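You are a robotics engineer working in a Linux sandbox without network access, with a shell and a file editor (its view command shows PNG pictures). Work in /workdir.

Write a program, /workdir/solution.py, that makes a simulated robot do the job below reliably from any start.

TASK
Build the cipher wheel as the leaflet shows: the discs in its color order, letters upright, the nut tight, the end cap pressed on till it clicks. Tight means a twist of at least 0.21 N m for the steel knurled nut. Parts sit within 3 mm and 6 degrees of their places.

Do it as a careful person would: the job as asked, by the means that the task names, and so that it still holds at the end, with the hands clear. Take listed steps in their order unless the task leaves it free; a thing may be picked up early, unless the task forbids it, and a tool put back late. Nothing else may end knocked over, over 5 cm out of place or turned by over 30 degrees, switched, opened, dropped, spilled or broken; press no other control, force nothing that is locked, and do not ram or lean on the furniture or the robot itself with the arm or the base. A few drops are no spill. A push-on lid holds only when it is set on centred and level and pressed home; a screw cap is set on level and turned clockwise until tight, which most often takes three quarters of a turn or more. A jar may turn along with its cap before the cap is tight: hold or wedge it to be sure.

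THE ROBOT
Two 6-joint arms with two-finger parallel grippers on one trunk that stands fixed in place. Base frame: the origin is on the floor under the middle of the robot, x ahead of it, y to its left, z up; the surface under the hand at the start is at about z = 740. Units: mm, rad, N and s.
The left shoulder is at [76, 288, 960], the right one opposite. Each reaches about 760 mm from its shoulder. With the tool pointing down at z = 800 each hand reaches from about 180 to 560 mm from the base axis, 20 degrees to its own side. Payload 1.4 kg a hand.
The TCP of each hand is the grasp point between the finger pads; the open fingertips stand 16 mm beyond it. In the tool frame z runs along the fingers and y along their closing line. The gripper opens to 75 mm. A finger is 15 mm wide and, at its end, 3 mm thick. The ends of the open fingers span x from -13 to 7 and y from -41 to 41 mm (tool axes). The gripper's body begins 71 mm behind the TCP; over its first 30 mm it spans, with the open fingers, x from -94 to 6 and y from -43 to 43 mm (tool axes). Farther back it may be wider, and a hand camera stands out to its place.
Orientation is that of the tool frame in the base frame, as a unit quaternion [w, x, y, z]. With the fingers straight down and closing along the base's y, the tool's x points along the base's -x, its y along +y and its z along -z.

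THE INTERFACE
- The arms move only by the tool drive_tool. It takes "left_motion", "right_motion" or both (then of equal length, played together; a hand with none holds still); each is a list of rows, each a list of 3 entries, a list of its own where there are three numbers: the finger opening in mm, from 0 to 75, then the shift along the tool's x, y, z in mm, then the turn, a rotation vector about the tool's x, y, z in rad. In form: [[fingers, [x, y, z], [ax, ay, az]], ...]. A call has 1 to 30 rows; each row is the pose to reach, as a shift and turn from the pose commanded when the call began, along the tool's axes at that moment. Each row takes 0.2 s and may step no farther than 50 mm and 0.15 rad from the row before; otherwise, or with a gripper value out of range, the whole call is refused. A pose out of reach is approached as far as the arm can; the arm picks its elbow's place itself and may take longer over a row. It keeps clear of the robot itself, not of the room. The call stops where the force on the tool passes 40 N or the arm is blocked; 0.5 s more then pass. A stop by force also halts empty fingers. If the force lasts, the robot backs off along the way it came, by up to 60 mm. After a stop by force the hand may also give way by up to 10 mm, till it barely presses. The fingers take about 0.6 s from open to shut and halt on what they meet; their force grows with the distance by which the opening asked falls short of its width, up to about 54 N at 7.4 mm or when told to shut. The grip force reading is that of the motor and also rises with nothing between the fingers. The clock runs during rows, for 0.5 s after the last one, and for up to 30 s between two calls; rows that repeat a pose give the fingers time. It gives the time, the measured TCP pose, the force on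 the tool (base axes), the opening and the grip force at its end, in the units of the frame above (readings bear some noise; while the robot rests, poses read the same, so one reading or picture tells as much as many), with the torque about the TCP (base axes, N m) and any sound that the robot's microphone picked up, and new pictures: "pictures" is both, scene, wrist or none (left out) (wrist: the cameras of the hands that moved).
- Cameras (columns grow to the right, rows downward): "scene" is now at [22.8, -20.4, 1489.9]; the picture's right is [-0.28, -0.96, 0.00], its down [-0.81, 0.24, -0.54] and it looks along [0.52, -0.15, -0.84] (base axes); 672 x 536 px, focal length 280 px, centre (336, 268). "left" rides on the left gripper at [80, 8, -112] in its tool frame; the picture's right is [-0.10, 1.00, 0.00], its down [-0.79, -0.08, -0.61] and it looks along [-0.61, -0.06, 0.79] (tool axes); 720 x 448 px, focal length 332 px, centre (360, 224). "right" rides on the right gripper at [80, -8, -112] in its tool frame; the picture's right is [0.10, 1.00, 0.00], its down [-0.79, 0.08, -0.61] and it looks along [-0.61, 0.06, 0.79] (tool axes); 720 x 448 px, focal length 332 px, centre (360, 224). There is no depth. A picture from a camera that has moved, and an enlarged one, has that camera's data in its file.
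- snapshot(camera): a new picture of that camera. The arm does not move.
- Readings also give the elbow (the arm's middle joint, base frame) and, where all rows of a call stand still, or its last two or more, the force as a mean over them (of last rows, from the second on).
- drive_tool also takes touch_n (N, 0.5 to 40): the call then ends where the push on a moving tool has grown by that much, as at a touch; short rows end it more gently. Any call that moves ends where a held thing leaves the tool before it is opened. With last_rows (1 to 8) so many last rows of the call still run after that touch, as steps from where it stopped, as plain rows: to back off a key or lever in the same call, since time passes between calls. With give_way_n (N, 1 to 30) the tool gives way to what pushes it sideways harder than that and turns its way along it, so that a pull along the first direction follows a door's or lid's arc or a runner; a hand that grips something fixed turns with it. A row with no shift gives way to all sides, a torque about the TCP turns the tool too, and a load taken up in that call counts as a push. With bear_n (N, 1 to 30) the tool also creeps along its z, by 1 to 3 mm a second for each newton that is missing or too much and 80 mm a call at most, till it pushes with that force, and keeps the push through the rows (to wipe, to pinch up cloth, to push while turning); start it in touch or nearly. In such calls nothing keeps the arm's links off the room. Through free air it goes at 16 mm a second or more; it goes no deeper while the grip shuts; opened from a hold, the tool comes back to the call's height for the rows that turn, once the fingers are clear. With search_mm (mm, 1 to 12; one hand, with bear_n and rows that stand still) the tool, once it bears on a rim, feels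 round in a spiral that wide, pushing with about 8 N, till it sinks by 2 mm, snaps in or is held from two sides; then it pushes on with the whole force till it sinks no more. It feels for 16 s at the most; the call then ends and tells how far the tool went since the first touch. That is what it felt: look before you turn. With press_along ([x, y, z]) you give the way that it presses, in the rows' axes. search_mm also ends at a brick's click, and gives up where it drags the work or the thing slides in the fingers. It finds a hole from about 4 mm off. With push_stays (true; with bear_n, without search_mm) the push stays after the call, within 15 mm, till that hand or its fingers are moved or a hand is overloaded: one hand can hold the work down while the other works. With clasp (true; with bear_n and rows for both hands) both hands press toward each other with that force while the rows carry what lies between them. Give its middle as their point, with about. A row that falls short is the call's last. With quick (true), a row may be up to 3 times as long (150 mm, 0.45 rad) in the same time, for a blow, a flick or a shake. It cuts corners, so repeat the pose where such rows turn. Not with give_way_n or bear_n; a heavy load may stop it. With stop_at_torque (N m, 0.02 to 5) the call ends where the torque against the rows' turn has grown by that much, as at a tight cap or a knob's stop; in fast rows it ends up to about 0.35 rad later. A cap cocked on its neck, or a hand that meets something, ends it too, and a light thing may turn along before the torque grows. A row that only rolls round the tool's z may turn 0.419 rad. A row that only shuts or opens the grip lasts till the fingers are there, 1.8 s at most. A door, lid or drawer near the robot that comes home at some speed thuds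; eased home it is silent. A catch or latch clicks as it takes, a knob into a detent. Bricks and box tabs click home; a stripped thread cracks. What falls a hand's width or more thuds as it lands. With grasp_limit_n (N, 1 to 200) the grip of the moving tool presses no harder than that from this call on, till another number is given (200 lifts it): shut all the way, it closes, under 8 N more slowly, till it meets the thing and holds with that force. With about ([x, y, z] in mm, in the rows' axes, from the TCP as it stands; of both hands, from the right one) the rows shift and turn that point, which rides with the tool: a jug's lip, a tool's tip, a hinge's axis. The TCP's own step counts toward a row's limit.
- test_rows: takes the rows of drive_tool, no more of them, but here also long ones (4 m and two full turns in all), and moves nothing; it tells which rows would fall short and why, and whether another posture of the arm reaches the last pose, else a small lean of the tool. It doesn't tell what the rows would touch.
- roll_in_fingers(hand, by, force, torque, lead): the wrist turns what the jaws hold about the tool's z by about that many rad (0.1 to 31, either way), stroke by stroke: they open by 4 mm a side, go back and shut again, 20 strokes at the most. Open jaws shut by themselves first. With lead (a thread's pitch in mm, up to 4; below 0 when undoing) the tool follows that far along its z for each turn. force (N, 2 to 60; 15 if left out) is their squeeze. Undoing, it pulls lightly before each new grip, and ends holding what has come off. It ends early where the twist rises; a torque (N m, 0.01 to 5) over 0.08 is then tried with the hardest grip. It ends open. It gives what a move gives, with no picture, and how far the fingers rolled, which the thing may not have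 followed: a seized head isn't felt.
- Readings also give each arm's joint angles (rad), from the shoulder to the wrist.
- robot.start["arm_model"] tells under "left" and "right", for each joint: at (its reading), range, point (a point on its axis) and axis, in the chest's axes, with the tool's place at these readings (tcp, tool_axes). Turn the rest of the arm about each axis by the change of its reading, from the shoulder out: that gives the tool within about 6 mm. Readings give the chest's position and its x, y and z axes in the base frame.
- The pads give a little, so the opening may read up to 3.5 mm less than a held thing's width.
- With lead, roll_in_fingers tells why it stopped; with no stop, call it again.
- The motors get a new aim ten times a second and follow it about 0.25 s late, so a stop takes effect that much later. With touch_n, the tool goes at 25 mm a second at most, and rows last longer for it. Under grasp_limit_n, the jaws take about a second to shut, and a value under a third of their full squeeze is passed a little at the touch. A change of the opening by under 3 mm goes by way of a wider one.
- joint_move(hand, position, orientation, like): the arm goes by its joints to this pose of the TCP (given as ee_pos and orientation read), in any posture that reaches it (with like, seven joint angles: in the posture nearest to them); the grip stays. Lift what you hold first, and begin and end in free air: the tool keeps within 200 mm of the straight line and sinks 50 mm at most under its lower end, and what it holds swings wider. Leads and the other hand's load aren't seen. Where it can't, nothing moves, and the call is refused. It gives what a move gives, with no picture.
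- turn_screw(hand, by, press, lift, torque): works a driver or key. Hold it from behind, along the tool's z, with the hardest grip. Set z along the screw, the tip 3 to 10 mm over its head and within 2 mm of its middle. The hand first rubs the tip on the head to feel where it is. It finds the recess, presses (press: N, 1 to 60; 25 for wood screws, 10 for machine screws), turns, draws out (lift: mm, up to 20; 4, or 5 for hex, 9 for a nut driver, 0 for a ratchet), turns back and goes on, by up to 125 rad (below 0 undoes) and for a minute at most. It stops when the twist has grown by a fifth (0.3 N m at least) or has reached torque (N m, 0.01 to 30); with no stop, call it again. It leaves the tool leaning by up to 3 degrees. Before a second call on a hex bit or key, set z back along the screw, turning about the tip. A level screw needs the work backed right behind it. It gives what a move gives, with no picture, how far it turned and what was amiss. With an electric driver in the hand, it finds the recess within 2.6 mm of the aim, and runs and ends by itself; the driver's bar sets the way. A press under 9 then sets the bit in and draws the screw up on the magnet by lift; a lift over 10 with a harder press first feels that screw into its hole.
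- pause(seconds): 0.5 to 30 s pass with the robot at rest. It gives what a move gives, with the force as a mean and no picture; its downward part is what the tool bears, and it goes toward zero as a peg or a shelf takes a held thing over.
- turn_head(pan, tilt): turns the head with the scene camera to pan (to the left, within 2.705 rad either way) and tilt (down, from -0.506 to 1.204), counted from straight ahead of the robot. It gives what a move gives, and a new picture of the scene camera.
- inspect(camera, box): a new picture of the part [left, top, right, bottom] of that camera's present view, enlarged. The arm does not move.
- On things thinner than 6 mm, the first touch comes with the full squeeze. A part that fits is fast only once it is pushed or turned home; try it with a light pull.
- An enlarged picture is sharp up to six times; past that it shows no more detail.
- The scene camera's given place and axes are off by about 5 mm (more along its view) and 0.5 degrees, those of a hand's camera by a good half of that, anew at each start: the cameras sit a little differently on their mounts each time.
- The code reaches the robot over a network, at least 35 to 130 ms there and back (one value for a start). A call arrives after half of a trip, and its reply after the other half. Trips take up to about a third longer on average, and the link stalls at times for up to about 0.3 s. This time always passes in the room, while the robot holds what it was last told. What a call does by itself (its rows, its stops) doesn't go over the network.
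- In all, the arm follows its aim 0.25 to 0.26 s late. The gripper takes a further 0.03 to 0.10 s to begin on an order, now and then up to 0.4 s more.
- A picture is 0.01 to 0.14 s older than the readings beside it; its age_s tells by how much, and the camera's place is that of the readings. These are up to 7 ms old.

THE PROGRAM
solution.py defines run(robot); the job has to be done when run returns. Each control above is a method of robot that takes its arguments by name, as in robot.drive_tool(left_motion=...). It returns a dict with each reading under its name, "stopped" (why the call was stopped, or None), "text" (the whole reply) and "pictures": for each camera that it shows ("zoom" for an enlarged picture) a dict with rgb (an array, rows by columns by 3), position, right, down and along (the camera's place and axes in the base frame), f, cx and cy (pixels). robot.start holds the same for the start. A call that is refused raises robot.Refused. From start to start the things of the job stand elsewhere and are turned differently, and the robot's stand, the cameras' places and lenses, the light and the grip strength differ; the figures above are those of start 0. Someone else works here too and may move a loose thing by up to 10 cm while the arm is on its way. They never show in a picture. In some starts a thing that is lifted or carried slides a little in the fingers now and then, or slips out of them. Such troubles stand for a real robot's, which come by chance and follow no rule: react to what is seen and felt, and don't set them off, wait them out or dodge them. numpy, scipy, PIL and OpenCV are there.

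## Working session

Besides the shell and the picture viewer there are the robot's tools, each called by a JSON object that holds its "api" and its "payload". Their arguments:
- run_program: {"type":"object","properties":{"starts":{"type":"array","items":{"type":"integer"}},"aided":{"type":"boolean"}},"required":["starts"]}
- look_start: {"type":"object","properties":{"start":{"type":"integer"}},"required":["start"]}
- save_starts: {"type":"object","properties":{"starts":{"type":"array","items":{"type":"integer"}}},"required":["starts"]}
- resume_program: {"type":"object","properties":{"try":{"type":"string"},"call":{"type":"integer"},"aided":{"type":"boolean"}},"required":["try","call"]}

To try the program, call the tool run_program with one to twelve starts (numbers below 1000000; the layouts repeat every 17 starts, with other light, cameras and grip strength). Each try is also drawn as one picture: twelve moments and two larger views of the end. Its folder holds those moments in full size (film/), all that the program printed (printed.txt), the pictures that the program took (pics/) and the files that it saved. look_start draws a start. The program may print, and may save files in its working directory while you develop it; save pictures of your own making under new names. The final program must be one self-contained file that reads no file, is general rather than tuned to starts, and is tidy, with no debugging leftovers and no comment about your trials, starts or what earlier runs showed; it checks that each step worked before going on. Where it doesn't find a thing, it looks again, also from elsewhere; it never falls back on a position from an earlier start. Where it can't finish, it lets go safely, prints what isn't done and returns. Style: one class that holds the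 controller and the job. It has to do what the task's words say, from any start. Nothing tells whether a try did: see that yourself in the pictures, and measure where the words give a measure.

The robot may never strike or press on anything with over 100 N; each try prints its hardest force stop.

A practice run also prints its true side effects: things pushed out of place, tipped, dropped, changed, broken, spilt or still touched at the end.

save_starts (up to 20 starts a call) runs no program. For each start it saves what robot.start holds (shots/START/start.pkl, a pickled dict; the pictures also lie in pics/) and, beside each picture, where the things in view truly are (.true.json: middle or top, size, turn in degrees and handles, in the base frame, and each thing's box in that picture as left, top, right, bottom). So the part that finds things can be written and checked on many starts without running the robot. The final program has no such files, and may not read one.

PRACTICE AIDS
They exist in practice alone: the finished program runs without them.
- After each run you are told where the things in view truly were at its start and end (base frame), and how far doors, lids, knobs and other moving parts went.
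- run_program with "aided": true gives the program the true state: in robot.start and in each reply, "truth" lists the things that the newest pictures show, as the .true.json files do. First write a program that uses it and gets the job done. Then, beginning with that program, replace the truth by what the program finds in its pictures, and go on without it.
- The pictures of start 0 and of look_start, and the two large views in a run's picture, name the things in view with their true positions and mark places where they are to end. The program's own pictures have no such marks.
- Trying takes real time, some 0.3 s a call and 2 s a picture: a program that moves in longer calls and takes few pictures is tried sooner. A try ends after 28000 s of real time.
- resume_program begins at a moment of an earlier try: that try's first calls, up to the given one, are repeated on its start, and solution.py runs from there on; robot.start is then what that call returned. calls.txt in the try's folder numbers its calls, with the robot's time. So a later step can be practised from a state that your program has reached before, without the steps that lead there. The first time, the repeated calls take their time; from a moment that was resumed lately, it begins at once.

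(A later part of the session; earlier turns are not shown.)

```bash
cd /workdir; cp -r src src_v9; cat src/a_head.py; sed -n 1,380p src/e_job.py
```

```text
"""Builds the cipher wheel with two arms: discs, posts, bridge, nut and end cap on the foot.

The head camera finds the parts. A hand camera then measures each part before it is grasped, and
again, together with the foot, before it is set on. Lengths are in mm, angles in rad. A tool pose
is the vector (x, y, z, yaw, tilt, side); a part's origin is the middle of its underside.
"""
import math
from collections import namedtuple
from functools import partial
from itertools import product
from types import SimpleNamespace

import cv2
import numpy as np
from scipy import ndimage
from scipy.spatial import ConvexHull, cKDTree
from scipy.spatial.transform import Rotation

DEGREE = math.pi / 180
UP = np.array([0.0, 0.0, 1.0])
TABLE = 740.0
SIDE = {"left": 1, "right": -1}

# The leaflet's order of the discs, from the foot up.
DISC_ORDER = ("blue", "yellow", "red", "white", "purple", "orange", "teal")

# Hue, hue tolerance, saturation range and brightness range of the surfaces.
COLOURS = {
    "blue": (216, 18, 0.40, 1.0, 0.10, 1.0),
    "yellow": (50, 11, 0.40, 1.0, 0.25, 1.0),
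    "red": (3, 8, 0.42, 1.0, 0.20, 1.0),
    "white": (0, 180, 0.0, 0.25, 0.35, 1.0),
    "purple": (272, 25, 0.28, 1.0, 0.12, 1.0),
    "orange": (27, 8, 0.68, 1.0, 0.20, 1.0),
    "teal": (177, 16, 0.40, 1.0, 0.20, 1.0),
    "steel": (0, 180, 0.0, 0.27, 0.10, 1.0),
    "maple": (47, 14, 0.15, 0.56, 0.30, 1.0),
    "green": (128, 48, 0.12, 0.60, 0.06, 0.60),
    "brass": (36, 20, 0.70, 1.0, 0.10, 1.0),
    "gold": (41, 11, 0.45, 1.0, 0.15, 1.0),
    "grey": (0, 180, 0.0, 0.32, 0.12, 0.75),
}

# An upright cylinder (size: radius) or box (size: half length, half width), centred at x on the
# part's long axis. Holes in its top are (x, radius); bevel rounds its (lower, upper) rim; bands are
# the colours of its side, from the bottom up.
Solid = namedtuple("Solid", "low high size colour x holes bevel bands", defaults=(0.0, (), (0.0, 0.0), ()))

PLATE_TOP, AXLE_TOP, DISC_HEIGHT, TENON, POST_SPAN, HOLDER_SPAN = 16.6, 140.5, 12.0, 9.6, 40.0, 24.0
PLATE = Solid(0, PLATE_TOP, (60, 40), "green", holes=((-POST_SPAN, 4), (POST_SPAN, 4)))
HOLDER = Solid(0, 16, (45, 17), "grey", holes=((-HOLDER_SPAN, 4), (HOLDER_SPAN, 4)))
DISC = Solid(0, DISC_HEIGHT, (24,), None, holes=((0, 4.3),), bevel=(1.0, 1.0))
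BRIDGE = Solid(0, 10, (52, 12), "maple", holes=((-POST_SPAN, 4.3), (0, 4.3), (POST_SPAN, 4.3)))
NUT = Solid(3.4, 14, (14.4,), "steel", holes=((0, 4.4),))
CAP = Solid(0, 20, (7.7,), "white", bevel=(0.0, 6.8))
POST = (Solid(TENON, 95.6, (6.8,), "brass"), Solid(0, TENON, (3.9,), None, bevel=(3.0, 0.0)),
        Solid(95.6, 106.3, (3.9,), "gold", bevel=(0.0, 3.0)))
# What shows of a post that stands in a hole.
SET_POST = (POST[0], POST[2]._replace(colour=None))
POST_MIDDLE = 52.6 * UP
# The leaflet stands like a tent: its printed leaf, how that leans, and how far the prop reaches behind the ridge.
LEAF, LEAF_SLOPE, LEAF_PROP = Solid(-1, 0, (153, 210), "white"), 60 * DEGREE, 42.0

# Heights above the foot's underside.
POST_SEAT, BRIDGE_SEAT, THREAD_BOTTOM, NUT_SEAT, THREAD_TOP, CAP_SEAT = 7.0, 103.4, 110.4, 113.4, 120.5, 131.0
# The axle would meet the palm if a disc were carried lower; from here it slides down.
DISC_RELEASE = 66.0
# The nut is let go just above the thread: in a firm grip, it would jolt the foot as it takes.
NUT_RELEASE = THREAD_TOP + 6
# A part arrives this far above where it goes in.
HOVER = 18.0
# A part that leans more than this is grasped across its slope.
ASLANT = 0.2
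# The tool's greatest tilt while a post in the fingers stands on the table.
STEEPEST = 62 * DEGREE
NUT_LEAD = 1.25
# In N m: the twist that counts as tight, and what the wrist's friction adds to its reading.
NUT_TWIST, WRIST_FRICTION = 0.21, 0.07

# Points of the tool: the middle of the pads near their ends, the ends' corners, and corners of the open hand.
PAD = np.array([-2.0, 0.0, 10.0])
FINGERTIPS = np.array([[6.0, 0.0, 16.0], [-8.0, 0.0, 16.0]])
HAND = np.array([(x, sign * y, z) for sign in (-1, 1) for x, y, z in (
    (7, 42, 16), (-13, 42, 16), (7, 50, -14), (-28, 50, -14), (7, 62, -28), (-60, 64, -28), (-94, 64, -66),
    (112, 32, -98), (112, 32, -140))], float)
# The hand camera's place, and the angle between the fingers and its line of sight to their ends.
CAMERA, CAMERA_SLANT = np.array([80.0, 0.0, -112.0]), 32 * DEGREE
# The front and the top of the robot's stand.
STAND_FRONT, STAND_TOP = 166.0, 856.0


# ---------------------------------------------------------------- the job

TILTS = np.arange(-30, 41, 5) * DEGREE
STROKE_TILTS = np.arange(0, 31, 5) * DEGREE
TURNS = np.arange(-180, 180, 10) * DEGREE
# Where a part is tried, in turn, around the place at which it seems to go in.
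OFFSETS = np.vstack([np.zeros((2, 3)), circle(0, 0, 3, np.array([0, 3, 1, 4, 2, 5]) * math.pi / 3)])
# The match at which a thing counts as seen, as seen in its place on the foot, and as plainly seen.
SURE, SEATED, PLAIN = 0.22, 0.25, 0.33
TRIES = 7


def make_thing(name, solids, width=0.0, opening=0.0, tip=0.0, seat=0.0, **more):
    """A thing of the job. It is grasped with the fingertips at the height tip, where it is width wide.

    On the foot it belongs at x. Its underside meets the foot at the height entry, is let go at lowest,
    after it has been lowered by fall, and ends at seat. A part is adrift from when it is grasped until
    it is known to stand again: if it leaves the fingers meanwhile, it may lie anyhow, most likely near its
    trail, the last stretch along which it was carried. Misses are places where it was looked for in vain,
    and balks are poses in which the fingers did not get down beside it.
    """
    usual = {"place": None, "last_place": None, "slot": None, "last_slot": None, "adrift": False, "trail": None,
             "misses": [], "balks": [], "x": 0.0, "entry": AXLE_TOP, "lowest": seat, "rise": 44, "tilt": 26 * DEGREE,
             "offsets": (0,), "plain": PLAIN}
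    thing = SimpleNamespace(name=name, solids=solids, width=width, opening=opening, tip=tip, seat=seat, **usual | more)
    thing.fall = thing.entry + HOVER - thing.lowest
    return thing


def first_good(plans):
    """The first of the plans that costs little, or else the cheapest; None if there is none."""
    tried = []
    for plan in filter(None, plans):
        tried.append(plan)
        if plan.cost < 6:
            break
    return min(tried, key=lambda plan: plan.cost, default=None)


class CipherWheelBuilder:
    def __init__(self, robot):
        self.robot, self.state, self.random = robot, robot.start, np.random.default_rng(0)
        self.arms = [SimpleNamespace(name=name, side=side, lean=np.eye(3), shift=np.zeros(3), camera=None,
                                     opening=75.0, held=None, grip=None, grasp=None, parked=False)
                     for name, side in SIDE.items()]
        self.foot = make_thing("foot", foot_solids(), 7.8, 50, 85, rise=20)
        self.holder = make_thing("post holder", [])
        self.discs = [make_thing(f"{colour} disc", [DISC._replace(colour=colour)], 47, 66, 2.5, seat,
                                 lowest=max(seat, DISC_RELEASE))
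                      for colour, seat in zip(DISC_ORDER, PLATE_TOP + DISC_HEIGHT * np.arange(len(DISC_ORDER)))]
        self.posts = [make_thing(f"{name} post", list(POST), 13, 30, 83, POST_SEAT, entry=PLATE_TOP, tilt=31 * DEGREE,
                                 slot=sign * HOLDER_SPAN, x=sign * POST_SPAN)
                      for name, sign in (("first", 1), ("second", -1))]
        self.bridge = make_thing("bridge", [BRIDGE], 23, 45, 2, BRIDGE_SEAT, offsets=spread(40, 20), plain=0.55)
        self.nut = make_thing("nut", [NUT], 28, 52, 3, THREAD_TOP, lowest=NUT_RELEASE)
        self.cap = make_thing("end cap", [CAP], 14.4, 40, 5, CAP_SEAT)
        self.built, self.nut_height, self.heard, self.setbacks = [], THREAD_TOP, "", 0
        self.scene, self.table, self.clutter = None, None, np.zeros((0, 3))
        self.surveyed, self.calibrated = False, False
        self.update_models()

    # ---- the map

    def update_models(self):
        self.holder.solids = holder_solids([post.slot for post in self.posts if post.slot])
        self.foot.solids = foot_solids([disc.solids[0].colour for disc in self.discs if disc in self.built],
                                       [post.x for post in self.posts if post in self.built], self.bridge in self.built,
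                                       self.nut_height if self.nut in self.built else None, self.cap in self.built)

    def loose_things(self):
        """The things that are on the table by themselves, the larger ones first."""
        things = [self.foot, self.holder, self.bridge, *self.discs, self.nut, self.cap]
        things += [post for post in self.posts if post.adrift]
        return [thing for thing in things if thing not in self.built and not self.arm_with(thing)]

    def arm_with(self, part):
        return next((arm for arm in self.arms if arm.held is part), None)

    def slot_place(self, slot):
        return frame(to_world(self.holder.place, [slot, 0, HOLDER.high - TENON]), axes=self.holder.place.axes)

    def place_of(self, part):
        return self.slot_place(part.slot) if part.slot else part.place

    def seat_of(self, part, height):
        return frame(to_world(self.foot.place, [part.x, 0, height]), axes=self.foot.place.axes)

    def obstacles(self, without=None):
        points = np.vstack([self.clutter] + [to_world(thing.place, surface_points(thing.solids))
                                             for thing in self.loose_things() if thing.place])
        if without is None or self.place_of(without) is None:
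            return points
        local = to_local(self.place_of(without), points)
        return points[np.all([solid_distance(solid, local) > 1 for solid in without.solids], axis=0)]

    def in_the_open(self, points):
        """Those points that are not behind the leaflet: it may hide things, and its drawings look like the parts."""
        return points[pixels_at(self.scene.behind_leaflet, project(self.scene, points)) == 0]

    def table_spots(self, spacing):
        return self.in_the_open(grid(np.arange(260, 560, spacing), np.arange(-340, 440, spacing), [TABLE]))

    def likely(self, origins, thing):
        """Those origins at which the thing would not overlap another one; for a dropped part, those near its trail."""
        origins = self.in_the_open(origins)
        if thing.adrift:
            return origins[cKDTree(thing.trail[:, :2]).query(origins[:, :2])[0] < 70 + 60 * self.setbacks]
        for other in self.loose_things():
            if other is not thing and other.place and not other.adrift:
                distance = solid_distance(other.solids[0], to_local(other.place, origins))
                origins = origins[distance > thing.solids[0].size[-1] - 8]
        return origins

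    def set_place(self, thing, seen, earlier):
        if not thing.adrift:
            thing.place = standing(seen, earlier)
            return
        if thing in self.posts and lean_of(seen) > 1.35:
            # A post's ends are alike. Of a lying one, the nearer end counts as its top and is grasped.
            arm = min(self.arms, key=lambda arm: radius_of(arm, seen.origin))
            if seen.axes[:, 2] @ turned(bearing_of(arm, to_world(seen, POST_MIDDLE)) * UP)[:, 0] > 0.1:
                seen = frame(to_world(seen, 2 * POST_MIDDLE), axes=seen.axes * [1, -1, -1])
        thing.place = seen if is_angular(thing.solids) else sloping(seen)

    # ---- moving

    def tool(self, arm):
        w, x, y, z = self.state[arm.name + "_orientation"]
        return frame(self.state[arm.name + "_ee_pos"] + arm.shift,
                     axes=arm.lean @ Rotation.from_quat([x, y, z, w]).as_matrix())

    def pose(self, arm):
        return pose_of(arm, self.tool(arm))

    def gap(self, arm):
        return self.state[arm.name + "_finger_gap"]

    def tip_height(self, arm):
        return to_world(self.tool(arm), FINGERTIPS)[:, 2].min() - TABLE

    def held_place(self, arm):
        return placed_in(self.tool(arm), arm.grip)

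    def drive(self, arm, rows, look=False, **options):
        """Plays the rows (opening, shift, turn) and returns why they were stopped, if they were."""
        rows = [[float(opening), list(map(float, shift)), list(map(float, turn))] for opening, shift, turn in rows]
        start = arm.held and self.held_place(arm)
        self.state = self.robot.drive_tool(**{arm.name + "_motion": rows}, pictures="wrist" if look else "none", **options)
        self.heard += str(self.state.get("heard") or "")
        arm.opening, arm.parked = rows[-1][0], False
        if arm.held:
            arm.held.trail = np.linspace(start.origin, self.held_place(arm).origin, 21)
            if self.gap(arm) < arm.held.width - 4:
                lost, arm.held = arm.held, None
                raise RuntimeError(f"the {lost.name} has slipped out of the fingers")
        return self.state["stopped"]

    def move(self, arm, *corners, opening=None, then=None, speed=40, look=False, **options):
        """Goes through the poses at that opening; then is the opening to end with."""
        opening = arm.opening if opening is None else opening
        start = self.pose(arm)
        poses = eased(np.array([start, *corners]), speed)
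        for first in range(0, len(poses), 18):
            chunk, axes = poses[first:first + 18], axes_of(start)
            turns = Rotation.from_matrix(axes.T @ axes_of(chunk)).as_rotvec()
            rows = [(opening, shift, turn) for shift, turn in zip((chunk - start)[:, :3] @ arm.lean.T @ axes, turns)]
            last = first + 18 >= len(poses)
            if last and (look or then is not None):
                rows.append((opening if then is None else then, *rows[-1][1:]))
            stopped = self.drive(arm, rows, look and last, **options)
            if stopped:
                raise RuntimeError(f"the {arm.name} arm was stopped on its way ({stopped})")
            start = chunk[-1]
            if np.linalg.norm(self.tool(arm).origin - start[:3]) > (55 if arm.held is self.foot else 25):
                raise RuntimeError(f"the {arm.name} arm does not get where it is sent")

    def travel(self, arm, goal, opening=None, look=True):
        for other in self.arms:
            if other is not arm:
                self.park(other)
        self.go_round(arm, goal, opening, look)

    def go_round(self, arm, goal, opening, look):
        vias = plan_route(arm, self.pose(arm), goal, self.obstacles(), self.random)
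        self.move(arm, *vias, goal, opening=opening, look=look)

    def park(self, arm):
        """Takes the hand to its side, out of the head's view; with no map yet, close by the shoulder."""
        if arm.parked:
            return
        corners = [np.r_[shoulder_of(arm) + [radius * math.cos(yaw), radius * math.sin(yaw), -10], yaw, 0, 0]
                   for radius, yaw in zip([170] * 4, np.linspace(bearing_of(arm, self.tool(arm).origin),
                                                                 arm.side * 55 * DEGREE, 4))]
        if self.table is None:
            self.move(arm, *corners)
        else:
            self.go_round(arm, corners[-1], None, False)
        arm.parked = True

    def feel_down(self, arm, depth, force, look=False):
        """Lowers the tool by depth at the most, and tells whether it has touched something."""
        down = self.tool(arm).axes.T @ arm.lean @ -UP
        steps = np.linspace(0, depth, min(30, math.ceil(max(depth, 1) / 5)) + 1)[1:]
        return bool(self.drive(arm, [(arm.opening, down * step, np.zeros(3)) for step in steps], look, touch_n=force))

    def set_fingers(self, arm, opening, look=False, **options):
        self.drive(arm, [(opening, np.zeros(3), np.zeros(3))], look, **options)

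    # ---- looking

    def survey(self):
        """Finds the loose things and the clutter around them with the head camera."""
        for arm in self.arms:
            self.park(arm)
        self.look_over_table(0.0 if self.table is None or self.foot.place else self.random.uniform(-0.3, 0.3))
        origins = grid(np.arange(180, 720, 3), spread(540, 3), [TABLE])
        origins = origins[depth_inside(self.table, origins) > -20]
        views = [self.zoom(origins[abs(origins[:, 1] - y) < 150]) for y in (260, -170)]
        # What the robot's stand half hides would not stand out among the rest, so that strip is searched by itself.
        in_strip = past_stand(self.scene.origin, origins) < 15
        searches = list(product(views, (origins[in_strip], origins[~in_strip])))
        earlier = [(thing, thing.place) for thing in self.loose_things()]
        for thing, _ in earlier:
            thing.place = None
        for thing, place in earlier:
            found = [seen for view, area in searches for seen in search_table(view, thing.solids, self.likely(area, thing))]
            if place:
                found.append(SimpleNamespace(origin=place.origin, axes=place.axes, match=PLAIN))
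            for seen in found:
                doubts = sum(np.linalg.norm((seen.origin - miss)[:2]) < 20 for miss in thing.misses)
                seen.match *= 0.6 ** (doubts + bool(place and np.linalg.norm(seen.origin - place.origin) > 130))
            best = max(found, key=lambda seen: seen.match, default=None)
            if best and best.match > SURE:
                self.set_place(thing, best, place)
                for view in views:
                    paint_solids(view.clear, view, thing.solids[thing is self.foot:], best, 0, 1)
        self.update_clutter()

    def look_over_table(self, pan):
        """Takes the head's picture and marks what is accounted for in it: bare table, the leaflet and the arms."""
        self.state = self.robot.turn_head(pan=pan, tilt=1.08)
        self.scene = scene = make_view(self.state["pictures"]["scene"])
        scene.known, scene.leaflet = table_mask(scene), leaflet_points(scene)
        self.table = table_outline(scene, scene.known)
        scene.behind_leaflet = np.zeros_like(scene.known)
        if len(scene.leaflet):
            paint_hull(scene.behind_leaflet, scene, scene.leaflet, 1, 4)
        scene.known |= scene.behind_leaflet
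        for arm in self.arms:
            joints = [joint + circle(0, 0, 70) for joint in (shoulder_of(arm), self.state[arm.name + "_elbow"])]
            paint_hull(scene.known, scene, np.vstack([*joints, to_world(self.tool(arm), HAND)]), 1, 4)

    def update_clutter(self):
        """All that the head sees on the table, other than the known things, is clutter to be kept clear of."""
        for thing in self.loose_things():
            if thing.place:
                paint_solids(self.scene.known, self.scene, thing.solids, thing.place, 1, 3)
        self.clutter = np.vstack([self.scene.leaflet, clutter_points(self.scene, self.scene.known, self.table)])

    def zoom(self, points, factor=3.2):
        """An enlarged picture of that stretch of the table; the dark floor would spoil its exposure."""
        size, pixels = np.array(self.scene.clear.shape[::-1]), project(self.scene, points)
        half = size / factor / 2
        middle = np.clip([pixels[:, 0].mean(), pixels[:, 1].max() + 6 - half[1]], half, size - half)
        box = [int(value) for value in np.r_[middle - half, middle + half]]
        view = make_view(self.robot.inspect(camera="scene", box=box)["pictures"]["zoom"])
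        ground = on_level(view, grid(*map(np.arange, view.clear.shape))[:, ::-1], TABLE)
        view.clear &= depth_inside(self.table[-1:], ground).reshape(view.clear.shape) > 0
        return view

    def hand_view(self, arm, doubt=0.7):
        """The hand camera's picture, set right for the arm's errors, with the hand and its load marked as hidden.

        It also measures how the load sits in the fingers.
        """
        view, tool = self.plain_hand_view(arm)
        if arm.held:
            hide_hand(view, tool, self.gap(arm) / 2, front_only=True)
            view.screens = [(thing.solids, thing.place) for thing in (self.foot, self.holder) if thing.place]
            fit = fit_held_post if arm.held in self.posts else fit_held
            seen = fit(view, tool, arm.held.solids, placed_in(tool, arm.grasp), doubt)
            arm.grip, view.screens = seen_from(tool, seen), []
            if seen.slid:
                arm.grasp = arm.grip
            paint_solids(view.clear, view, arm.held.solids, seen, 0, 2)
        hide_hand(view, tool, self.gap(arm) / 2)
        return view

    def plain_hand_view(self, arm):
        pictures = self.state["pictures"]
        if arm.name not in pictures:
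            pictures.update(self.robot.snapshot(camera=arm.name)["pictures"])
        view, tool = make_view(pictures[arm.name]), self.tool(arm)
        if arm.camera:
            vars(view).update(vars(placed_in(tool, arm.camera)))
        return view, tool

    def sight(self, arm, thing, reach, lean=None):
        """Measures a thing with the hand camera, looking wider if it has been moved. Returns the view."""
        view = self.hand_view(arm)
        lean = lean or (1.5 if thing is self.foot else 0.7) * DEGREE
        rise = max(4, min(10, 0.4 * thing.solids[0].size[0])) if reach > 10 else 4
        find = partial(locate_foot if thing is self.foot else locate, rise=rise, lean=lean)
        find = locate_fallen if thing.adrift else find

        def convinces(place, least):
            return place.match > least or thing is self.foot and place.quality > 0.6

        seen = find(view, thing.solids, thing.place, reach)
        if not convinces(seen, thing.plain):
            middle = to_world(thing.place, thing.solids[0].high / 2 * UP)[:2]
            origins = self.likely(grid(middle[0] + spread(135, 3), middle[1] + spread(135, 3), [TABLE]), thing)
            for start in search_table(view, thing.solids, origins, 2):
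                elsewhere = find(view, thing.solids, start if thing.adrift else standing(start, thing.place), 6)
                if elsewhere.match > seen.match and convinces(elsewhere, PLAIN):
                    seen = elsewhere
        if not convinces(seen, SURE):
            thing.misses.append(thing.place.origin)
            raise RuntimeError(f"the {thing.name} is not where it was seen")
        thing.adrift &= thing in self.posts or lean_of(seen) > 0.1 or seen.origin[2] > TABLE + 6
        self.note(arm, view, thing, seen, turned(np.cross(seen.axes[:, 2], UP)) if thing is self.foot else np.eye(3))
        thing.misses.clear()
        return view

    def glance(self, arm, thing, rise):
        """Measures a thing once more from close by, unless it is hidden or in deep shade there."""
        view = self.hand_view(arm)
        seen = locate(view, thing.solids, thing.place, 5, rise, (2 if thing.adrift else 0.7) * DEGREE)
        if seen.match > PLAIN:
            self.note(arm, view, thing, seen, np.eye(3))

    def note(self, arm, view, thing, seen, turn):
        """Enters a sighting in the map. A standing thing also corrects the arm's height, and its lean by turn."""
        if not thing.adrift:
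            pivot = self.tool(arm).origin
            rise = (TABLE - (pivot + turn @ (seen.origin - pivot))[2]) * UP
            for place in (view, seen):
                place.origin, place.axes = pivot + turn @ (place.origin - pivot) + rise, turn @ place.axes
            arm.lean, arm.shift = turn @ arm.lean, arm.shift + rise
        self.set_place(thing, seen, thing.place)

    def viewpoint(self, arm, point, unrest=0.0):
        """A pose from which the hand camera sees the point; unrest varies the choice."""
        poses = holding_poses(point + 160 * UP, bearing_of(arm, point) + spread(60, 10) * DEGREE, TILTS[TILTS >= 0])
        poses[:, :2] -= (50 + 200 * poses[:, 4:5]) * np.c_[np.cos(poses[:, 3]), np.sin(poses[:, 3])]
        shifts = np.pad(np.vstack([np.zeros(3), circle(0, 30, 70, np.arange(6) * math.pi / 3)]), ((0, 0), (0, 3)))
        plans = []
        for shift in shifts:
            costs = holding_costs(arm, poses + shift, -15, 85, self.obstacles()) + 4 * shift.any()
            costs += np.minimum(viewing_costs(poses + shift, point), 20) + unrest * self.random.random(len(costs))
            plans.append(SimpleNamespace(cost=costs.min(), pose=poses[costs.argmin()] + shift))
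        return min(plans, key=lambda plan: plan.cost).pose

    def look_at(self, point, unrest=0.0):
        """Takes the nearer hand's camera to where it sees the point, and returns that arm."""
        arm = min(self.arms, key=lambda arm: radius_of(arm, point))
        self.travel(arm, self.viewpoint(arm, point, unrest), None if arm.held else 75)
        return arm

    def require(self, thing):
        """Searches the table with the hand cameras for a thing that the head has not found."""
        if thing.place:
            return
        points = grid([300, 460], [-200, 0, 200, 360], [TABLE])
        if thing.last_place:
            points = points[np.argsort(np.linalg.norm(points - thing.last_place.origin, axis=1))]
        if thing.adrift:
            points = np.vstack([thing.trail[[len(thing.trail) // 2, -1, 0]] * [1, 1, 0] + TABLE * UP, points])
        for look, point in enumerate(self.likely(points, thing) if self.calibrated else ()):
            view = self.hand_view(self.look_at(point, look + self.setbacks))
            origins = self.likely(grid(point[0] + spread(170, 3), point[1] + spread(170, 3), [TABLE]), thing)
            found = self.search_dropped(view, thing, origins) if thing.adrift else search_table(view, thing.solids, origins)
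            best = max(found, key=lambda seen: seen.match, default=None)
            if best and best.match > 2 * SURE:
                self.set_place(thing, best, None)
                self.update_clutter()
                return
        raise RuntimeError(f"the {thing.name} is not to be seen")
```

```bash
cd /workdir; sed -n 381,700p src/e_job.py
```

```text
    def search_dropped(self, view, part, origins):
        """Candidates for a dropped part. Much else looks like a post, so what is known is left out for that."""
        for other in self.loose_things() if part in self.posts else ():
            if other.place:
                paint_solids(view.clear, view, other.solids[other in (self.foot, self.holder):], other.place, 0, 6)
        starts = sorted(search_table(view, part.solids, origins), key=lambda seen: -seen.match)[:2]
        if part in self.posts and self.holder.place:
            starts.append(self.slot_place(part.last_slot))
        found = [locate_fallen(view, part.solids, start, 10) for start in starts]
        return [seen for seen in found if math.hypot(*to_local(self.foot.place, seen.origin)[:2]) > 15]

    def shows_seated(self, arm, part, reach):
        """Discs have to be told apart by colour; for the other parts, the outline counts most."""
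        view, solids = self.sight(arm, self.foot, reach), moved(part.solids, part.seat, part.x)
        colour = shown_colour(view, solids[-1], self.foot.place)
        view.screens = [(self.foot.solids, self.foot.place)]
        return showing(view, solids, self.foot.place) * (colour if part in self.discs else 0.7 + 0.3 * colour) > SEATED

    def confirm_seated(self, part, arm=None):
        """Looks, from more than one side if need be, whether the part is in its place on the foot, and notes it if so."""
        self.built.append(part)
        self.update_models()
        seated = False
        try:
            seated = arm and self.shows_seated(arm, part, 8) or any(
                self.shows_seated(self.look_at(self.foot.place.origin + 60 * UP, unrest), part, 14) for unrest in (3, 6))
        finally:
            if not seated:
                self.built.remove(part)
                self.update_models()
        return seated

    def measure_errors(self, arm):
        """Finds the camera's place by the fingertips, and returns the arm's lean and shift as judged by the foot."""
        for attempt in range(3):
            self.travel(arm, self.viewpoint(arm, self.foot.place.origin, 3 * attempt), 75)
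            view, tool = self.plain_hand_view(arm)
            tips = fit_fingertips(view, tool, self.gap(arm) / 2)
            if tips.quality < 0.5:
                continue
            arm.camera = seen_from(frame(tips.origin, axes=tool.axes), view)
            view = self.hand_view(arm)
            plate = locate(view, [PLATE], self.foot.place, 45, 16, 4 * DEGREE)
            seen = locate_foot(view, self.foot.solids, plate, 8, 8, 3 * DEGREE)
            if seen.match > PLAIN:
                lean = self.foot.place.axes @ seen.axes.T
                return lean, self.foot.place.origin - tool.origin - lean @ (seen.origin - tool.origin)
        raise RuntimeError(f"the {arm.name} camera does not show the foot and the fingertips")

    def calibrate(self):
        """Brings both hands into line with the head's map. That counts only if the foot has stayed put meanwhile."""
        before = self.foot.place
        errors = [self.measure_errors(arm) for arm in self.arms]
        self.survey()
        corners = outline(PLATE, 0)[0]
        if not self.foot.place or abs(to_world(self.foot.place, corners) - to_world(before, corners)).max() > 5:
            raise RuntimeError("the foot has been moved")
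        for arm, (lean, shift) in zip(self.arms, errors):
            arm.lean, arm.shift = lean, shift
        self.calibrated = True

    # ---- choosing hand and pose

    def is_directed(self, part, place):
        """Whether the fingers have to close on the part from two given sides."""
        return part is self.bridge or lean_of(place) > ASLANT

    def holds(self, arm, part, place, rise, opening, offset):
        """The poses in which the arm could hold the part at that place, and their costs, by tilt and yaw."""
        yaws = yaw_of(place) + (np.array([0, math.pi]) if self.is_directed(part, place) else TURNS)
        bearing = bearing_of(arm, place.origin)
        poses = gripping_poses(part, place, bearing + wrapped(yaws - bearing), TILTS, offset)
        costs = holding_costs(arm, poses, rise, opening, self.obstacles(part)) + self.unrest(len(poses))
        costs += viewing_costs(raised(poses, rise), to_world(place, part.solids[0].high * UP))
        costs += sum(15 * (stride(poses - balk) < 130) for balk in part.balks)
        x, _, z = (-place.axes[:, 2] @ axes_of(poses)).T
        costs += (np.maximum(abs(np.arctan2(x, z)) - STEEPEST + 0.1, 0) / 0.1) ** 2
        return poses.reshape(len(TILTS), -1, 6), costs.reshape(len(TILTS), -1)

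    def unrest(self, count):
        """Random costs, so that a step is tried in another way after each setback."""
        return 1.5 * self.setbacks * (self.random.random(count) + self.random.random())

    def plan_transfer(self, part, target, rise, tilts=(-1, 1)):
        """The best arm to bring the part to the target, and its pose for taking it; None if there is none.

        The tool keeps its tilt, which must suit the target; only a post can be swivelled in the fingers on the way.
        """
        best, askew = SimpleNamespace(cost=np.inf), (TILTS < tilts[0]) | (TILTS > tilts[1])
        for arm, offset in product(self.arms, part.offsets):
            poses, take = self.holds(arm, part, self.place_of(part), part.rise, part.opening, offset)
            _, put = self.holds(arm, part, target, rise, part.width + 12, offset)
            put[askew] = put[~askew].min() + 12 if part in self.posts else np.inf
            costs = take[:, :, None] + put[:, None, :] + 0.5 * arm.parked + math.sqrt(2 * abs(offset))
            if part is self.foot:
                costs[:, ~np.eye(len(TURNS), dtype=bool)] = np.inf
            choice = np.unravel_index(costs.argmin(), costs.shape)[:2]
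            if costs.min() < best.cost:
                best = SimpleNamespace(cost=costs.min(), arm=arm, take=poses[choice], take_cost=take[choice], offset=offset)
        return best if best.cost < np.inf else None

    def plan_relay(self, part, site):
        carrier = min(self.arms, key=lambda arm: radius_of(arm, part.place.origin))
        return first_good(self.plan_transfer(part, target, part.rise) for target in self.free_places(part, carrier, site))

    def plan_assembly(self, part):
        """The plan for taking the part straight to the foot; None if it is better moved to a handier place first."""
        plan = self.plan_transfer(part, self.seat_of(part, part.lowest), part.fall, (-11 * DEGREE, part.tilt))
        detour = plan and plan.take_cost > 12 and part not in self.posts and self.plan_relay(part, self.foot.place)
        return None if detour and detour.cost + 5 < plan.take_cost else plan

    def free_places(self, part, carrier, site):
        """Free places for the part from where it can be taken to the foot's site, the best first."""
        spots = self.table_spots(10)
        size, builder = np.hypot(*(part.solids[0].size + (0,))[:2]), min(self.arms, key=lambda a: radius_of(a, site.origin))
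        taken = np.vstack([self.obstacles(part), to_world(site, surface_points(self.foot.solids))])
        room = cKDTree(taken[:, :2]).query(spots[:, :2])[0] - size
        headroom = cKDTree(taken).query(spots + 130 * UP)[0]
        costs = 10 * (shortfall(room, 40) + shortfall(headroom, 90) + shortfall(depth_inside(self.table, spots) - size, 40))
        costs += np.maximum(radius_of(carrier, spots) - 490, 0) / 20 + np.maximum(radius_of(builder, spots) - 450, 0) / 20
        costs += np.linalg.norm(spots - (part.place or part.last_place).origin, axis=1) / 1000
        for _ in range(6):
            spot = spots[costs.argmin()]
            costs[np.linalg.norm(spots - spot, axis=1) < 40] = np.inf
            yield frame(spot, bearing_of(carrier, spot))

    def plan_site(self):
        """The place for the foot from which the arms reach it and the parts best, and the parts that are in its way."""
        here = self.foot.place
        sites = np.vstack([here.origin, grid(np.arange(280, 520, 10), spread(200, 10), [TABLE])])
        radii = np.array([radius_of(arm, sites) for arm in self.arms])
        costs = np.linalg.norm(sites - here.origin, axis=1) / 150 + 2.0 * (np.arange(len(sites)) > 0)
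        costs += (np.maximum(radii - 470, 0) / 80).sum(0) + np.maximum(radii.min(0) - 460, 0) / 25 + 20 * (radii.min(0) > 505)
        plate = PLATE._replace(high=200)
        blocking = {}
        for thing in self.loose_things()[1:]:
            points = to_world(thing.place, surface_points(thing.solids[:1]))
            room = solid_distance(plate, (points - sites[:, None]) @ here.axes).min(1)
            direct = np.any([(radius < 520) & (radius_of(arm, thing.place.origin) < 575)
                             for arm, radius in zip(self.arms, radii)], axis=0)
            blocking[thing.name] = room < 14
            if thing is self.holder:
                costs[1:] += 100 * shortfall(room[1:], 40)
                costs += 20 * ~direct
            else:
                costs += 1.5 * (blocking[thing.name] | ~direct)
        fixed = self.clutter[self.clutter[:, 2] < TABLE + 20]
        room = cKDTree(fixed[:, :2]).query(sites[1:, :2])[0] - math.hypot(*PLATE.size)
        costs[1:] += 10 * shortfall(room, 20) + 100 * shortfall(depth_inside(self.table, sites[1:]), 90)
        best = costs.argmin()
        return frame(sites[best], axes=here.axes), [t for t in self.loose_things()[2:] if best and blocking[t.name][best]]

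    # ---- handling

    def take(self, part, planner):
        """Grasps and lifts the part as the planner says, planning anew if it lies elsewhere. Returns the arm."""
        for _ in range(4):
            plan = planner()
            if plan is None:
                return None
            self.travel(plan.arm, raised(plan.take, part.rise), part.opening)
            self.sight(plan.arm, self.holder if part.slot else part, 18)
            change = self.grasp_pose(part, plan) - plan.take
            if np.linalg.norm(change[:3]) < 15 and abs(change[3]) < 0.2:
                self.grasp(plan.arm, part, plan)
                return plan.arm
        raise RuntimeError(f"the {part.name} does not stay in its place")

    def grasp_pose(self, part, plan):
        place, yaw = self.place_of(part), plan.take[3]
        if self.is_directed(part, place):
            yaw += wrapped(yaw_of(place) - yaw, math.pi)
        return gripping_poses(part, place, [yaw], [plan.take[4]], plan.offset)[0]

    def check_grip(self, arm, part):
        if abs(self.gap(arm) - part.width) > 2.5:
            raise RuntimeError(f"the fingers have not closed on the {part.name}")

    def close_in(self, arm, part, plan):
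        """Lowers the open fingers round the part and shuts them. For a low part they first feel for the table."""
        above = min(max(solid.high for solid in part.solids) - part.tip + 8, part.rise)
        self.move(arm, raised(self.grasp_pose(part, plan), above))
        low, landmark = part.tip < 10 and not part.adrift, self.holder if part.slot else part

        def height():
            return self.tip_height(arm) if low else (self.pose(arm) - self.grasp_pose(part, plan))[2]

        for force in (4, 8):
            touched = self.feel_down(arm, height() + 8 * low, force, look=True) and low
            if height() > 6:
                self.glance(arm, landmark, 10)
            if height() < 6:
                break
        else:
            part.balks.append(plan.take)
            raise RuntimeError(f"the fingers do not get down beside the {part.name}")
        if touched:
            arm.shift = arm.shift - height() * UP
        self.glance(arm, landmark, 0.5 if touched else 3)
        goal = np.r_[raised(self.grasp_pose(part, plan), low)[:4], self.pose(arm)[4:]]
        self.move(arm, goal, then=0, grasp_limit_n=200)

    def grasp(self, arm, part, plan):
        """Grasps the part, lifts it and measures how it sits in the fingers."""
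        self.close_in(arm, part, plan)
        part.last_place, part.last_slot = self.place_of(part), part.slot or part.last_slot
        if not part.adrift:
            part.trail = part.last_place.origin[None]
        part.place, part.slot, part.adrift, part.balks = None, None, part is not self.foot, []
        self.update_models()
        self.check_grip(arm, part)
        grip = seen_from(self.tool(arm), part.last_place)
        squared = turned(np.cross(grip.axes[:, 2], unit(grip.axes[:, 2] * [1, 0, 1])))
        arm.held = part
        arm.grip = arm.grasp = frame(grip.origin * [1, 0, 1], axes=squared @ grip.axes)
        self.move(arm, raised(self.pose(arm), 42 if part is self.foot else 28), speed=15, look=True)
        if part is not self.foot and lean_of(part.last_place) < 1:
            self.hand_view(arm, 1.6)
            arm.grasp = arm.grip

    def upright_tilt(self, arm):
        """The tool's tilt at which its load is upright."""
        x, _, z = -arm.grip.axes[:, 2]
        return math.atan2(x, z)

    def holds_well(self, arm):
        return -16 * DEGREE < self.upright_tilt(arm) < arm.held.tilt + 8 * DEGREE

    def airy_poses(self, arm, height, tilts):
        """Tool poses, one for each tilt, that have the pads at that height above a free spot of the table."""
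        spots, obstacles = self.table_spots(30) + height * UP, self.obstacles()
        room = np.minimum(cKDTree(obstacles[:, :2]).query(spots[:, :2])[0], depth_inside(self.table, spots))
        drawbacks = 10 * shortfall(room, 110) + np.linalg.norm(spots - self.tool(arm).origin, axis=1) / 300
        drawbacks += np.maximum(abs(radius_of(arm, spots) - 370) - 90, 0) / 10
        plans = []
        for k in np.argsort(drawbacks)[:16]:
            poses = holding_poses(spots[k], bearing_of(arm, spots[k]) + TURNS, tilts)
            poses[:, :3] = spots[k] - axes_of(poses) @ PAD
            costs = holding_costs(arm, poses, 25, arm.held.width, obstacles, tilt_counts=False)
            costs = costs.reshape(len(tilts), -1).max(0) + drawbacks[k]
            plans.append(SimpleNamespace(cost=costs.min(), poses=poses[costs.argmin()::len(TURNS)]))
        best = min(plans, key=lambda plan: plan.cost)
        if best.cost == np.inf:
            raise RuntimeError(f"there is no room to handle the {arm.held.name}")
        return best.poses

    def swivel(self, arm):
        """Stands the held post on the table and, with a light grip, turns the tool about the pads to a handy tilt."""
        tilts = np.linspace(np.clip(self.upright_tilt(arm), -STEEPEST, STEEPEST), 15 * DEGREE, 5)
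        poses = self.airy_poses(arm, np.linalg.norm(arm.grip.origin - PAD), tilts)
        self.travel(arm, raised(poses[0], 25), look=False)
        self.feel_down(arm, 45, 4)
        end, offset = self.held_place(arm).origin, self.pose(arm) - poses[0]
        self.drive(arm, [(0, np.zeros(3), np.zeros(3))] * 3, grasp_limit_n=1)
        try:
            self.move(arm, *[raised(pose + offset, -4 - k) for k, pose in enumerate(poses)], speed=20)
        finally:
            self.set_fingers(arm, 0, grasp_limit_n=200)
        x, _, z = to_local(self.tool(arm), end) - PAD
        swing = turned([0, math.atan2(x, z) - self.upright_tilt(arm), 0])
        arm.grip = frame(PAD + [x, 0, z], axes=swing @ arm.grip.axes)
        self.move(arm, raised(self.pose(arm), 25), speed=15)

    def right_post(self, arm):
        """Measures in free air how the held post sits in the fingers, and swivels it if it is askew."""
        for _ in range(3):
            if not self.holds_well(arm):
                self.swivel(arm)
            self.travel(arm, self.airy_poses(arm, 155, [25 * DEGREE])[0])
            view, tool = self.plain_hand_view(arm)
            hide_hand(view, tool, self.gap(arm) / 2, front_only=True)
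            arm.grasp = seen_from(tool, find_swung_post(view, tool, placed_in(tool, arm.grip)))
            self.hand_view(arm, 1.6)
            arm.grasp = arm.grip
            if self.holds_well(arm):
                return

    def carrying_pose(self, arm, target, yaw):
        """The tool pose near that yaw which has the held part upright at the target."""
        turn = yaw + math.pi / 2 - math.atan2(arm.grip.axes[1, 1], arm.grip.axes[1, 0])
        if is_angular(arm.held.solids):
            turn += wrapped(yaw_of(target) - turn, math.pi)
        axes = turned(turn * UP) @ arm.grip.axes.T
        return pose_of(arm, frame(target.origin - axes @ arm.grip.origin, axes=axes))

    def plan_putting(self, arm, target, rise):
        """The best yaw of the tool for lowering the held part by rise to the target; None if it is out of reach."""
        now = self.pose(arm)[3]
        yaws = [now] if arm.held is self.foot else bearing_of(arm, target.origin) + TURNS
        poses = np.array([self.carrying_pose(arm, target, yaw) for yaw in yaws])
        costs = holding_costs(arm, poses, rise, arm.held.width + 12, self.obstacles()) + 0.1 * abs(poses[:, 3] - now)
        costs += np.minimum(viewing_costs(raised(poses, rise), target.origin), 20) + self.unrest(len(poses))
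        if arm.held in self.posts:
            behind_discs = np.cos(poses[:, 3] - yaw_of(self.foot.place)) * np.sign(arm.held.x) > 0.6
            costs += 2 * behind_discs
        if costs.min() == np.inf:
            return None
        return SimpleNamespace(cost=costs.min(), yaw=poses[costs.argmin(), 3], target=target)

    def release(self, arm, rise):
        part, arm.held = arm.held, None
        self.set_fingers(arm, part.width + (7 if part in self.posts else 16))
        self.move(arm, raised(self.pose(arm), rise), speed=25, look=True)

    def put_down(self, arm, targets):
        """Sets the held part down at the first of the targets that suits the arm."""
        part = arm.held
        plan = first_good(self.plan_putting(arm, target, 30) for target in targets)
        if plan is None:
            self.lay_down(arm)
            raise RuntimeError(f"the {part.name} could not be set down upright")
        target = plan.target
        self.travel(arm, raised(self.carrying_pose(arm, target, plan.yaw), 30), look=False)
        for force in (10, 14) if part is self.foot else (4, 8):
            self.feel_down(arm, self.held_place(arm).origin[2] - target.origin[2] + 14, force)
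            if self.held_place(arm).origin[2] < target.origin[2] + 8:
                break
        part.adrift = False
        self.set_place(part, self.held_place(arm), part.last_place)
```

```bash
cd /workdir; sed -n 701,1000p src/e_job.py
```

```text
        self.release(arm, 62 if part is self.foot else part.rise)
        self.sight(arm, part, 12)

    def lay_down(self, arm):
        """Lowers the load as it hangs until it touches the table, and lets go."""
        self.travel(arm, self.airy_poses(arm, 150, [0.0])[0], look=False)
        self.feel_down(arm, 145, 8)
        self.release(arm, 62)

    def relay(self, part, site):
        """Moves a part to a free place that is handy for the foot's site."""
        arm = self.take(part, partial(self.plan_relay, part, site))
        if arm is None:
            raise RuntimeError(f"the {part.name} is out of reach")
        self.put_down(arm, self.free_places(part, arm, site))

    def peek(self, arm, part, plan):
        """Takes the held part to the foot, but so far aside that the camera still sees the axle's tip."""
        above = raised(self.carrying_pose(arm, plan.target, plan.yaw), part.fall)
        ahead, left = turned(above[3] * UP).T[:2]
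        hidden = part.solids[0].size[0] + 9 - HOVER * math.tan(above[4] + CAMERA_SLANT)
        aside = np.outer([1, 0.5, 0], ahead) * max(hidden, 0) * (part not in self.posts)
        if part is self.bridge:
            aside = np.outer([25, -25, 0], left)
        poses = above + np.pad(aside, ((0, 0), (0, 3)))
        self.travel(arm, poses[np.minimum(reach_margin(arm, poses), 3).argmax()])
        self.sight(arm, self.foot, 14)

    def line_up(self, arm, part, yaw, offset):
        """Brings the held part, by eye, just above where it goes in, or beside that by the offset."""
        for look in range(7):
            if not self.holds_well(arm):
                raise RuntimeError(f"the {part.name} has turned in the fingers")
            target, here = self.seat_of(part, part.entry + 6), self.pose(arm)
            target.origin += offset
            step = self.carrying_pose(arm, target, yaw) - here
            if abs(step[3:] * [is_angular(part.solids), 1, 1]).max() < (1.5 + 0.5 * look) * DEGREE:
                step = np.r_[target.origin - self.held_place(arm).origin, 0, 0, 0]
                if -4 < step[2] < 2.5:
                    step[2] = 0
                    if look and np.linalg.norm(step) < 0.7 + 0.15 * look:
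                        return
            self.move(arm, here + step, speed=20, look=True)
            self.sight(arm, self.foot, 6, lean=0.3 * DEGREE)

    def lower_in(self, arm, part, slack):
        """Lowers the held part by feel, and tells whether it has gone in; it may hang lower than it seems by slack."""
        for force in (5, 9):
            height = self.held_place(arm).origin[2] - TABLE
            self.feel_down(arm, height - part.lowest + 6 * (part.lowest == part.seat), force)
            miss = self.held_place(arm).origin - self.seat_of(part, part.lowest).origin
            if miss[2] < max(4, slack + 2.5):
                return np.hypot(*miss[:2]) < 12
        return False

    def depth_error(self, arm, part):
        """How far off the part seems to be while it rests where it should have gone in.

        Its height is known then, and what the picture gets wrong in that, it gets wrong along the line of sight.
        """
        view = self.sight(arm, self.foot, 6, lean=0.3 * DEGREE)
        place = self.held_place(arm).origin
        ray, error = place - view.origin, place[2] - TABLE - part.entry
        return ray * error / ray[2] * (-7 < error < 10)

    def insert(self, arm, part, plan):
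        """Brings the held part to the foot and feels it in, trying round about if it does not go in at once."""
        self.peek(arm, part, plan)
        error, slack = np.zeros(3), 0
        for offset in OFFSETS:
            self.line_up(arm, part, plan.yaw, error * [1, 1, error[2] > 0] + offset)
            if self.lower_in(arm, part, slack):
                return
            error = self.depth_error(arm, part)
            slack = max(slack, error[2])
            sunk = TABLE + part.entry - self.held_place(arm).origin[2]
            self.move(arm, raised(self.pose(arm), 8 + max(sunk, 0)), speed=15)
        raise RuntimeError(f"the {part.name} does not go on")

    def press_cap(self, arm):
        for force in (14, 22, 30):
            if "snap" not in self.heard:
                self.feel_down(arm, force + 10, force)
        if "snap" not in self.heard:
            raise RuntimeError("the end cap does not click")

    # ---- the steps

    def get_ready(self):
        """Calibrates both hands and sets the foot where they reach it."""
        self.require(self.foot)
        self.empty_hands()
        if not self.calibrated:
            self.calibrate()
        for thing in self.loose_things():
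            self.require(thing)
        site, in_the_way = self.plan_site()
        for part in in_the_way:
            self.relay(part, site)
        if np.linalg.norm(site.origin - self.foot.place.origin) > 10:
            arm = self.take(self.foot, lambda: self.plan_transfer(self.foot, frame(site.origin, axes=self.foot.place.axes), 62))
            if arm is None:
                raise RuntimeError("the foot is out of reach")
            self.put_down(arm, [frame(site.origin, axes=self.foot.last_place.axes)])

    def fetch(self, part):
        """Returns the arm that holds the part, and its plan for setting it on the foot."""
        for _ in range(3):
            arm = self.arm_with(part)
            doubtful = arm is not None
            if not arm:
                self.empty_hands()
                self.require(self.holder if part.slot else part)
                if part in self.posts and not any(post in self.built for post in self.posts):
                    self.order_posts()
                arm = self.take(part, lambda: self.plan_assembly(part))
            if not arm:
                if part in self.posts:
                    break
                self.relay(part, self.foot.place)
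                continue
            if part in self.posts and (doubtful or not self.holds_well(arm)):
                self.right_post(arm)
            plan = self.holds_well(arm) and self.plan_putting(arm, self.seat_of(part, part.lowest), part.fall)
            if plan:
                return arm, plan
            self.empty_hands()
        raise RuntimeError(f"no hand brings the {part.name} to the foot")

    def has_landed_well(self, part):
        """Looks whether a part that has left the fingers above its seat has gone on."""
        if not part.adrift or self.arm_with(part) or part is self.cap and "snap" not in self.heard:
            return False
        passed = np.linalg.norm((part.trail - self.seat_of(part, 0).origin)[:, :2], axis=1).min() < 30
        return passed and self.confirm_seated(part)

    def add(self, part):
        self.require(self.foot)
        if self.has_landed_well(part):
            return
        (arm, plan), self.heard = self.fetch(part), ""
        self.insert(arm, part, plan)
        if part is self.cap:
            self.press_cap(arm)
        self.release(arm, max(40, part.fall - 6))
        if not self.confirm_seated(part, arm):
            raise RuntimeError(f"the {part.name} is not seen in its place")

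    def order_posts(self):
        """The first post is the one that is easier to take, and goes into the farther hole."""
        first, second = self.posts
        arm = min(self.arms, key=lambda arm: radius_of(arm, self.holder.place.origin))
        if radius_of(arm, self.seat_of(first, 0).origin) < radius_of(arm, self.seat_of(second, 0).origin):
            first.x, second.x = second.x, first.x
        if first.slot and second.slot:
            costs = {}
            for _ in range(2):
                first.slot, second.slot = second.slot, first.slot
                plan = self.plan_assembly(first)
                costs[first.slot] = plan.cost if plan else np.inf
            first.slot, second.slot = sorted(costs, key=costs.get)

    def stroke_poses(self, yaws, tilts):
        return holding_poses(self.foot.place.origin + (NUT_SEAT + 5) * UP, yaws, tilts, PAD * UP)

    def plan_strokes(self):
        """The arm, tilt and range of yaws that turn the nut fastest."""
        best = SimpleNamespace(time=np.inf)
        obstacles = self.obstacles(self.foot)
        for arm in self.arms:
            yaws = bearing_of(arm, self.foot.place.origin) + spread(100, 5) * DEGREE
            for tilt in STROKE_TILTS:
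                poses = self.stroke_poses(yaws, [tilt])
                runs, count = ndimage.label((reach_margin(arm, poses) > 5) & (clearance(poses, obstacles, self.nut.opening) > 8))
                for run in range(1, count + 1):
                    span = yaws[runs == run]
                    time = 3.5 / (np.ptp(span) + 1e-3) + (2.8 if tilt else 1.0) + tilt + 0.1 * arm.parked
                    if time < best.time and np.ptp(span) > 0.5:
                        best = SimpleNamespace(time=time, arm=arm, tilt=tilt, first=span[-1], last=span[0])
        if best.time == np.inf:
            raise RuntimeError("no hand can turn the nut")
        return best

    def turn_about_axle(self, plan, angle, opening, **options):
        axis = self.tool(plan.arm).axes.T @ UP if plan.tilt else -UP
        angles = np.linspace(0, angle, math.ceil(abs(angle) / (0.14 if plan.tilt else 0.26)) + 1)
        rows = [(opening, np.zeros(3), axis * turn) for turn in angles]
        return self.drive(plan.arm, rows, about=(PAD * UP).tolist(), **options)

    def open_round_nut(self, plan, yaw):
        """Opens the fingers, turns them back to the yaw and centres them on the nut."""
        self.turn_about_axle(plan, yaw - self.pose(plan.arm)[3], self.nut.opening, look=True)
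        self.sight(plan.arm, self.foot, 6)
        self.move(plan.arm, self.stroke_poses([yaw], [plan.tilt])[0])

    def tighten(self):
        """Runs the nut down in strokes with a light grip, then twists it tight with a hard one."""
        self.require(self.foot)
        plan = self.plan_strokes()
        arm = plan.arm
        poses = self.stroke_poses(np.linspace(plan.last, plan.first, 9), STROKE_TILTS)
        entry = poses[holding_costs(arm, poses, 30, self.nut.opening, self.obstacles(self.foot)).argmin()]
        self.travel(arm, raised(entry, 30), self.nut.opening)
        self.sight(arm, self.foot, 14)
        self.move(arm, self.stroke_poses([entry[3]], [entry[4]])[0], speed=15)
        self.move(arm, self.stroke_poses([entry[3]], [plan.tilt])[0], speed=25)
        for _ in range(round(9 * 2 * math.pi / (plan.first - plan.last))):
            self.open_round_nut(plan, plan.first)
            stopped = self.turn_about_axle(plan, plan.last - plan.first, 0, grasp_limit_n=12, stop_at_torque=0.12)
            self.check_grip(arm, self.nut)
            descent = NUT_LEAD * (plan.first - self.pose(arm)[3]) / (2 * math.pi)
            self.nut_height = max(NUT_SEAT, self.nut_height - descent)
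            self.update_models()
            if (stopped or self.nut_height == NUT_SEAT) and self.twist_tight(plan):
                break
        else:
            raise RuntimeError("the nut does not get tight")
        self.set_fingers(arm, self.nut.opening)
        self.move(arm, self.stroke_poses([self.pose(arm)[3]], [entry[4]])[0], speed=25)
        self.move(arm, raised(self.pose(arm), 30), speed=25, look=True)
        view = self.sight(arm, self.foot, 8)
        shown = max(np.arange(NUT_SEAT, THREAD_TOP + 1), key=lambda z: showing(view, moved([NUT], z), self.foot.place))
        if min(shown, self.nut_height) > NUT_SEAT + 2.5:
            raise RuntimeError("the nut sticks above the bridge")
        self.nut_height = NUT_SEAT
        self.update_models()

    def twist_tight(self, plan):
        """Twists the nut in small steps, leaning on it so that the foot stays put. Tells whether it is tight."""
        arm, twists = plan.arm, []
        self.open_round_nut(plan, min(plan.first, plan.last + 2.2))
        self.set_fingers(arm, 0, grasp_limit_n=200)
        self.check_grip(arm, self.nut)
        self.move(arm, raised(self.pose(arm), -10), speed=10)
        while self.pose(arm)[3] > plan.last + 0.05 and len(twists) < 30:
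            axis = self.tool(arm).axes.T @ UP
            self.drive(arm, [(0, np.zeros(3), -0.08 * axis)] * 3, about=(PAD * UP).tolist())
            twists.append(self.state[arm.name + "_moment"][2])
            if len(twists) >= 3 and np.median(twists[-3:]) > NUT_TWIST + WRIST_FRICTION + 0.08:
                tight = True
                break
        else:
            tight = False
        self.move(arm, raised(self.pose(arm), 10), speed=10)
        return tight

    def back_off(self):
        """Opens the empty hands a little and lifts the hands clear of what they were working on."""
        for arm in self.arms:
            if arm.held is self.foot:
                self.put_down(arm, [self.foot.last_place])
            elif not arm.parked:
                if not arm.held:
                    self.set_fingers(arm, min(75, max(arm.opening, self.gap(arm) + 8)))
                self.move(arm, raised(self.pose(arm), 25), speed=15)

    def empty_hands(self):
        for arm in self.arms:
            if arm.held and arm.held not in self.posts and self.foot.place:
                self.put_down(arm, self.free_places(arm.held, arm, self.foot.place))
            elif arm.held:
                self.lay_down(arm)

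    def withdraw(self):
        self.empty_hands()
        for arm in self.arms:
            self.park(arm)

    def attempt(self, title, action, tries):
        """Tries the action, with a fresh look at the table after each setback, and tells whether it is done."""
        for self.setbacks in range(tries):
            try:
                if not self.surveyed:
                    if self.table is not None:
                        self.back_off()
                    self.survey()
                    self.surveyed = True
                action()
                return True
            except (RuntimeError, self.robot.Refused) as trouble:
                print(f"Trying to {title}: {trouble}.")
                self.surveyed = False
        return False

    def build(self):
        steps = [("set the foot within reach", self.get_ready)]
        steps += [(f"put on the {part.name}", partial(self.add, part))
                  for part in (*self.discs, *self.posts, self.bridge, self.nut)]
        steps += [("tighten the nut", self.tighten), ("press on the end cap", partial(self.add, self.cap))]
        while steps and self.attempt(*steps[0], TRIES):
            steps.pop(0)
        self.attempt("take the hands away", self.withdraw, 2)
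        print("Not done: " + "; ".join(title for title, _ in steps) + "." if steps else "The cipher wheel is built.")


def run(robot):
    CipherWheelBuilder(robot).build()
```

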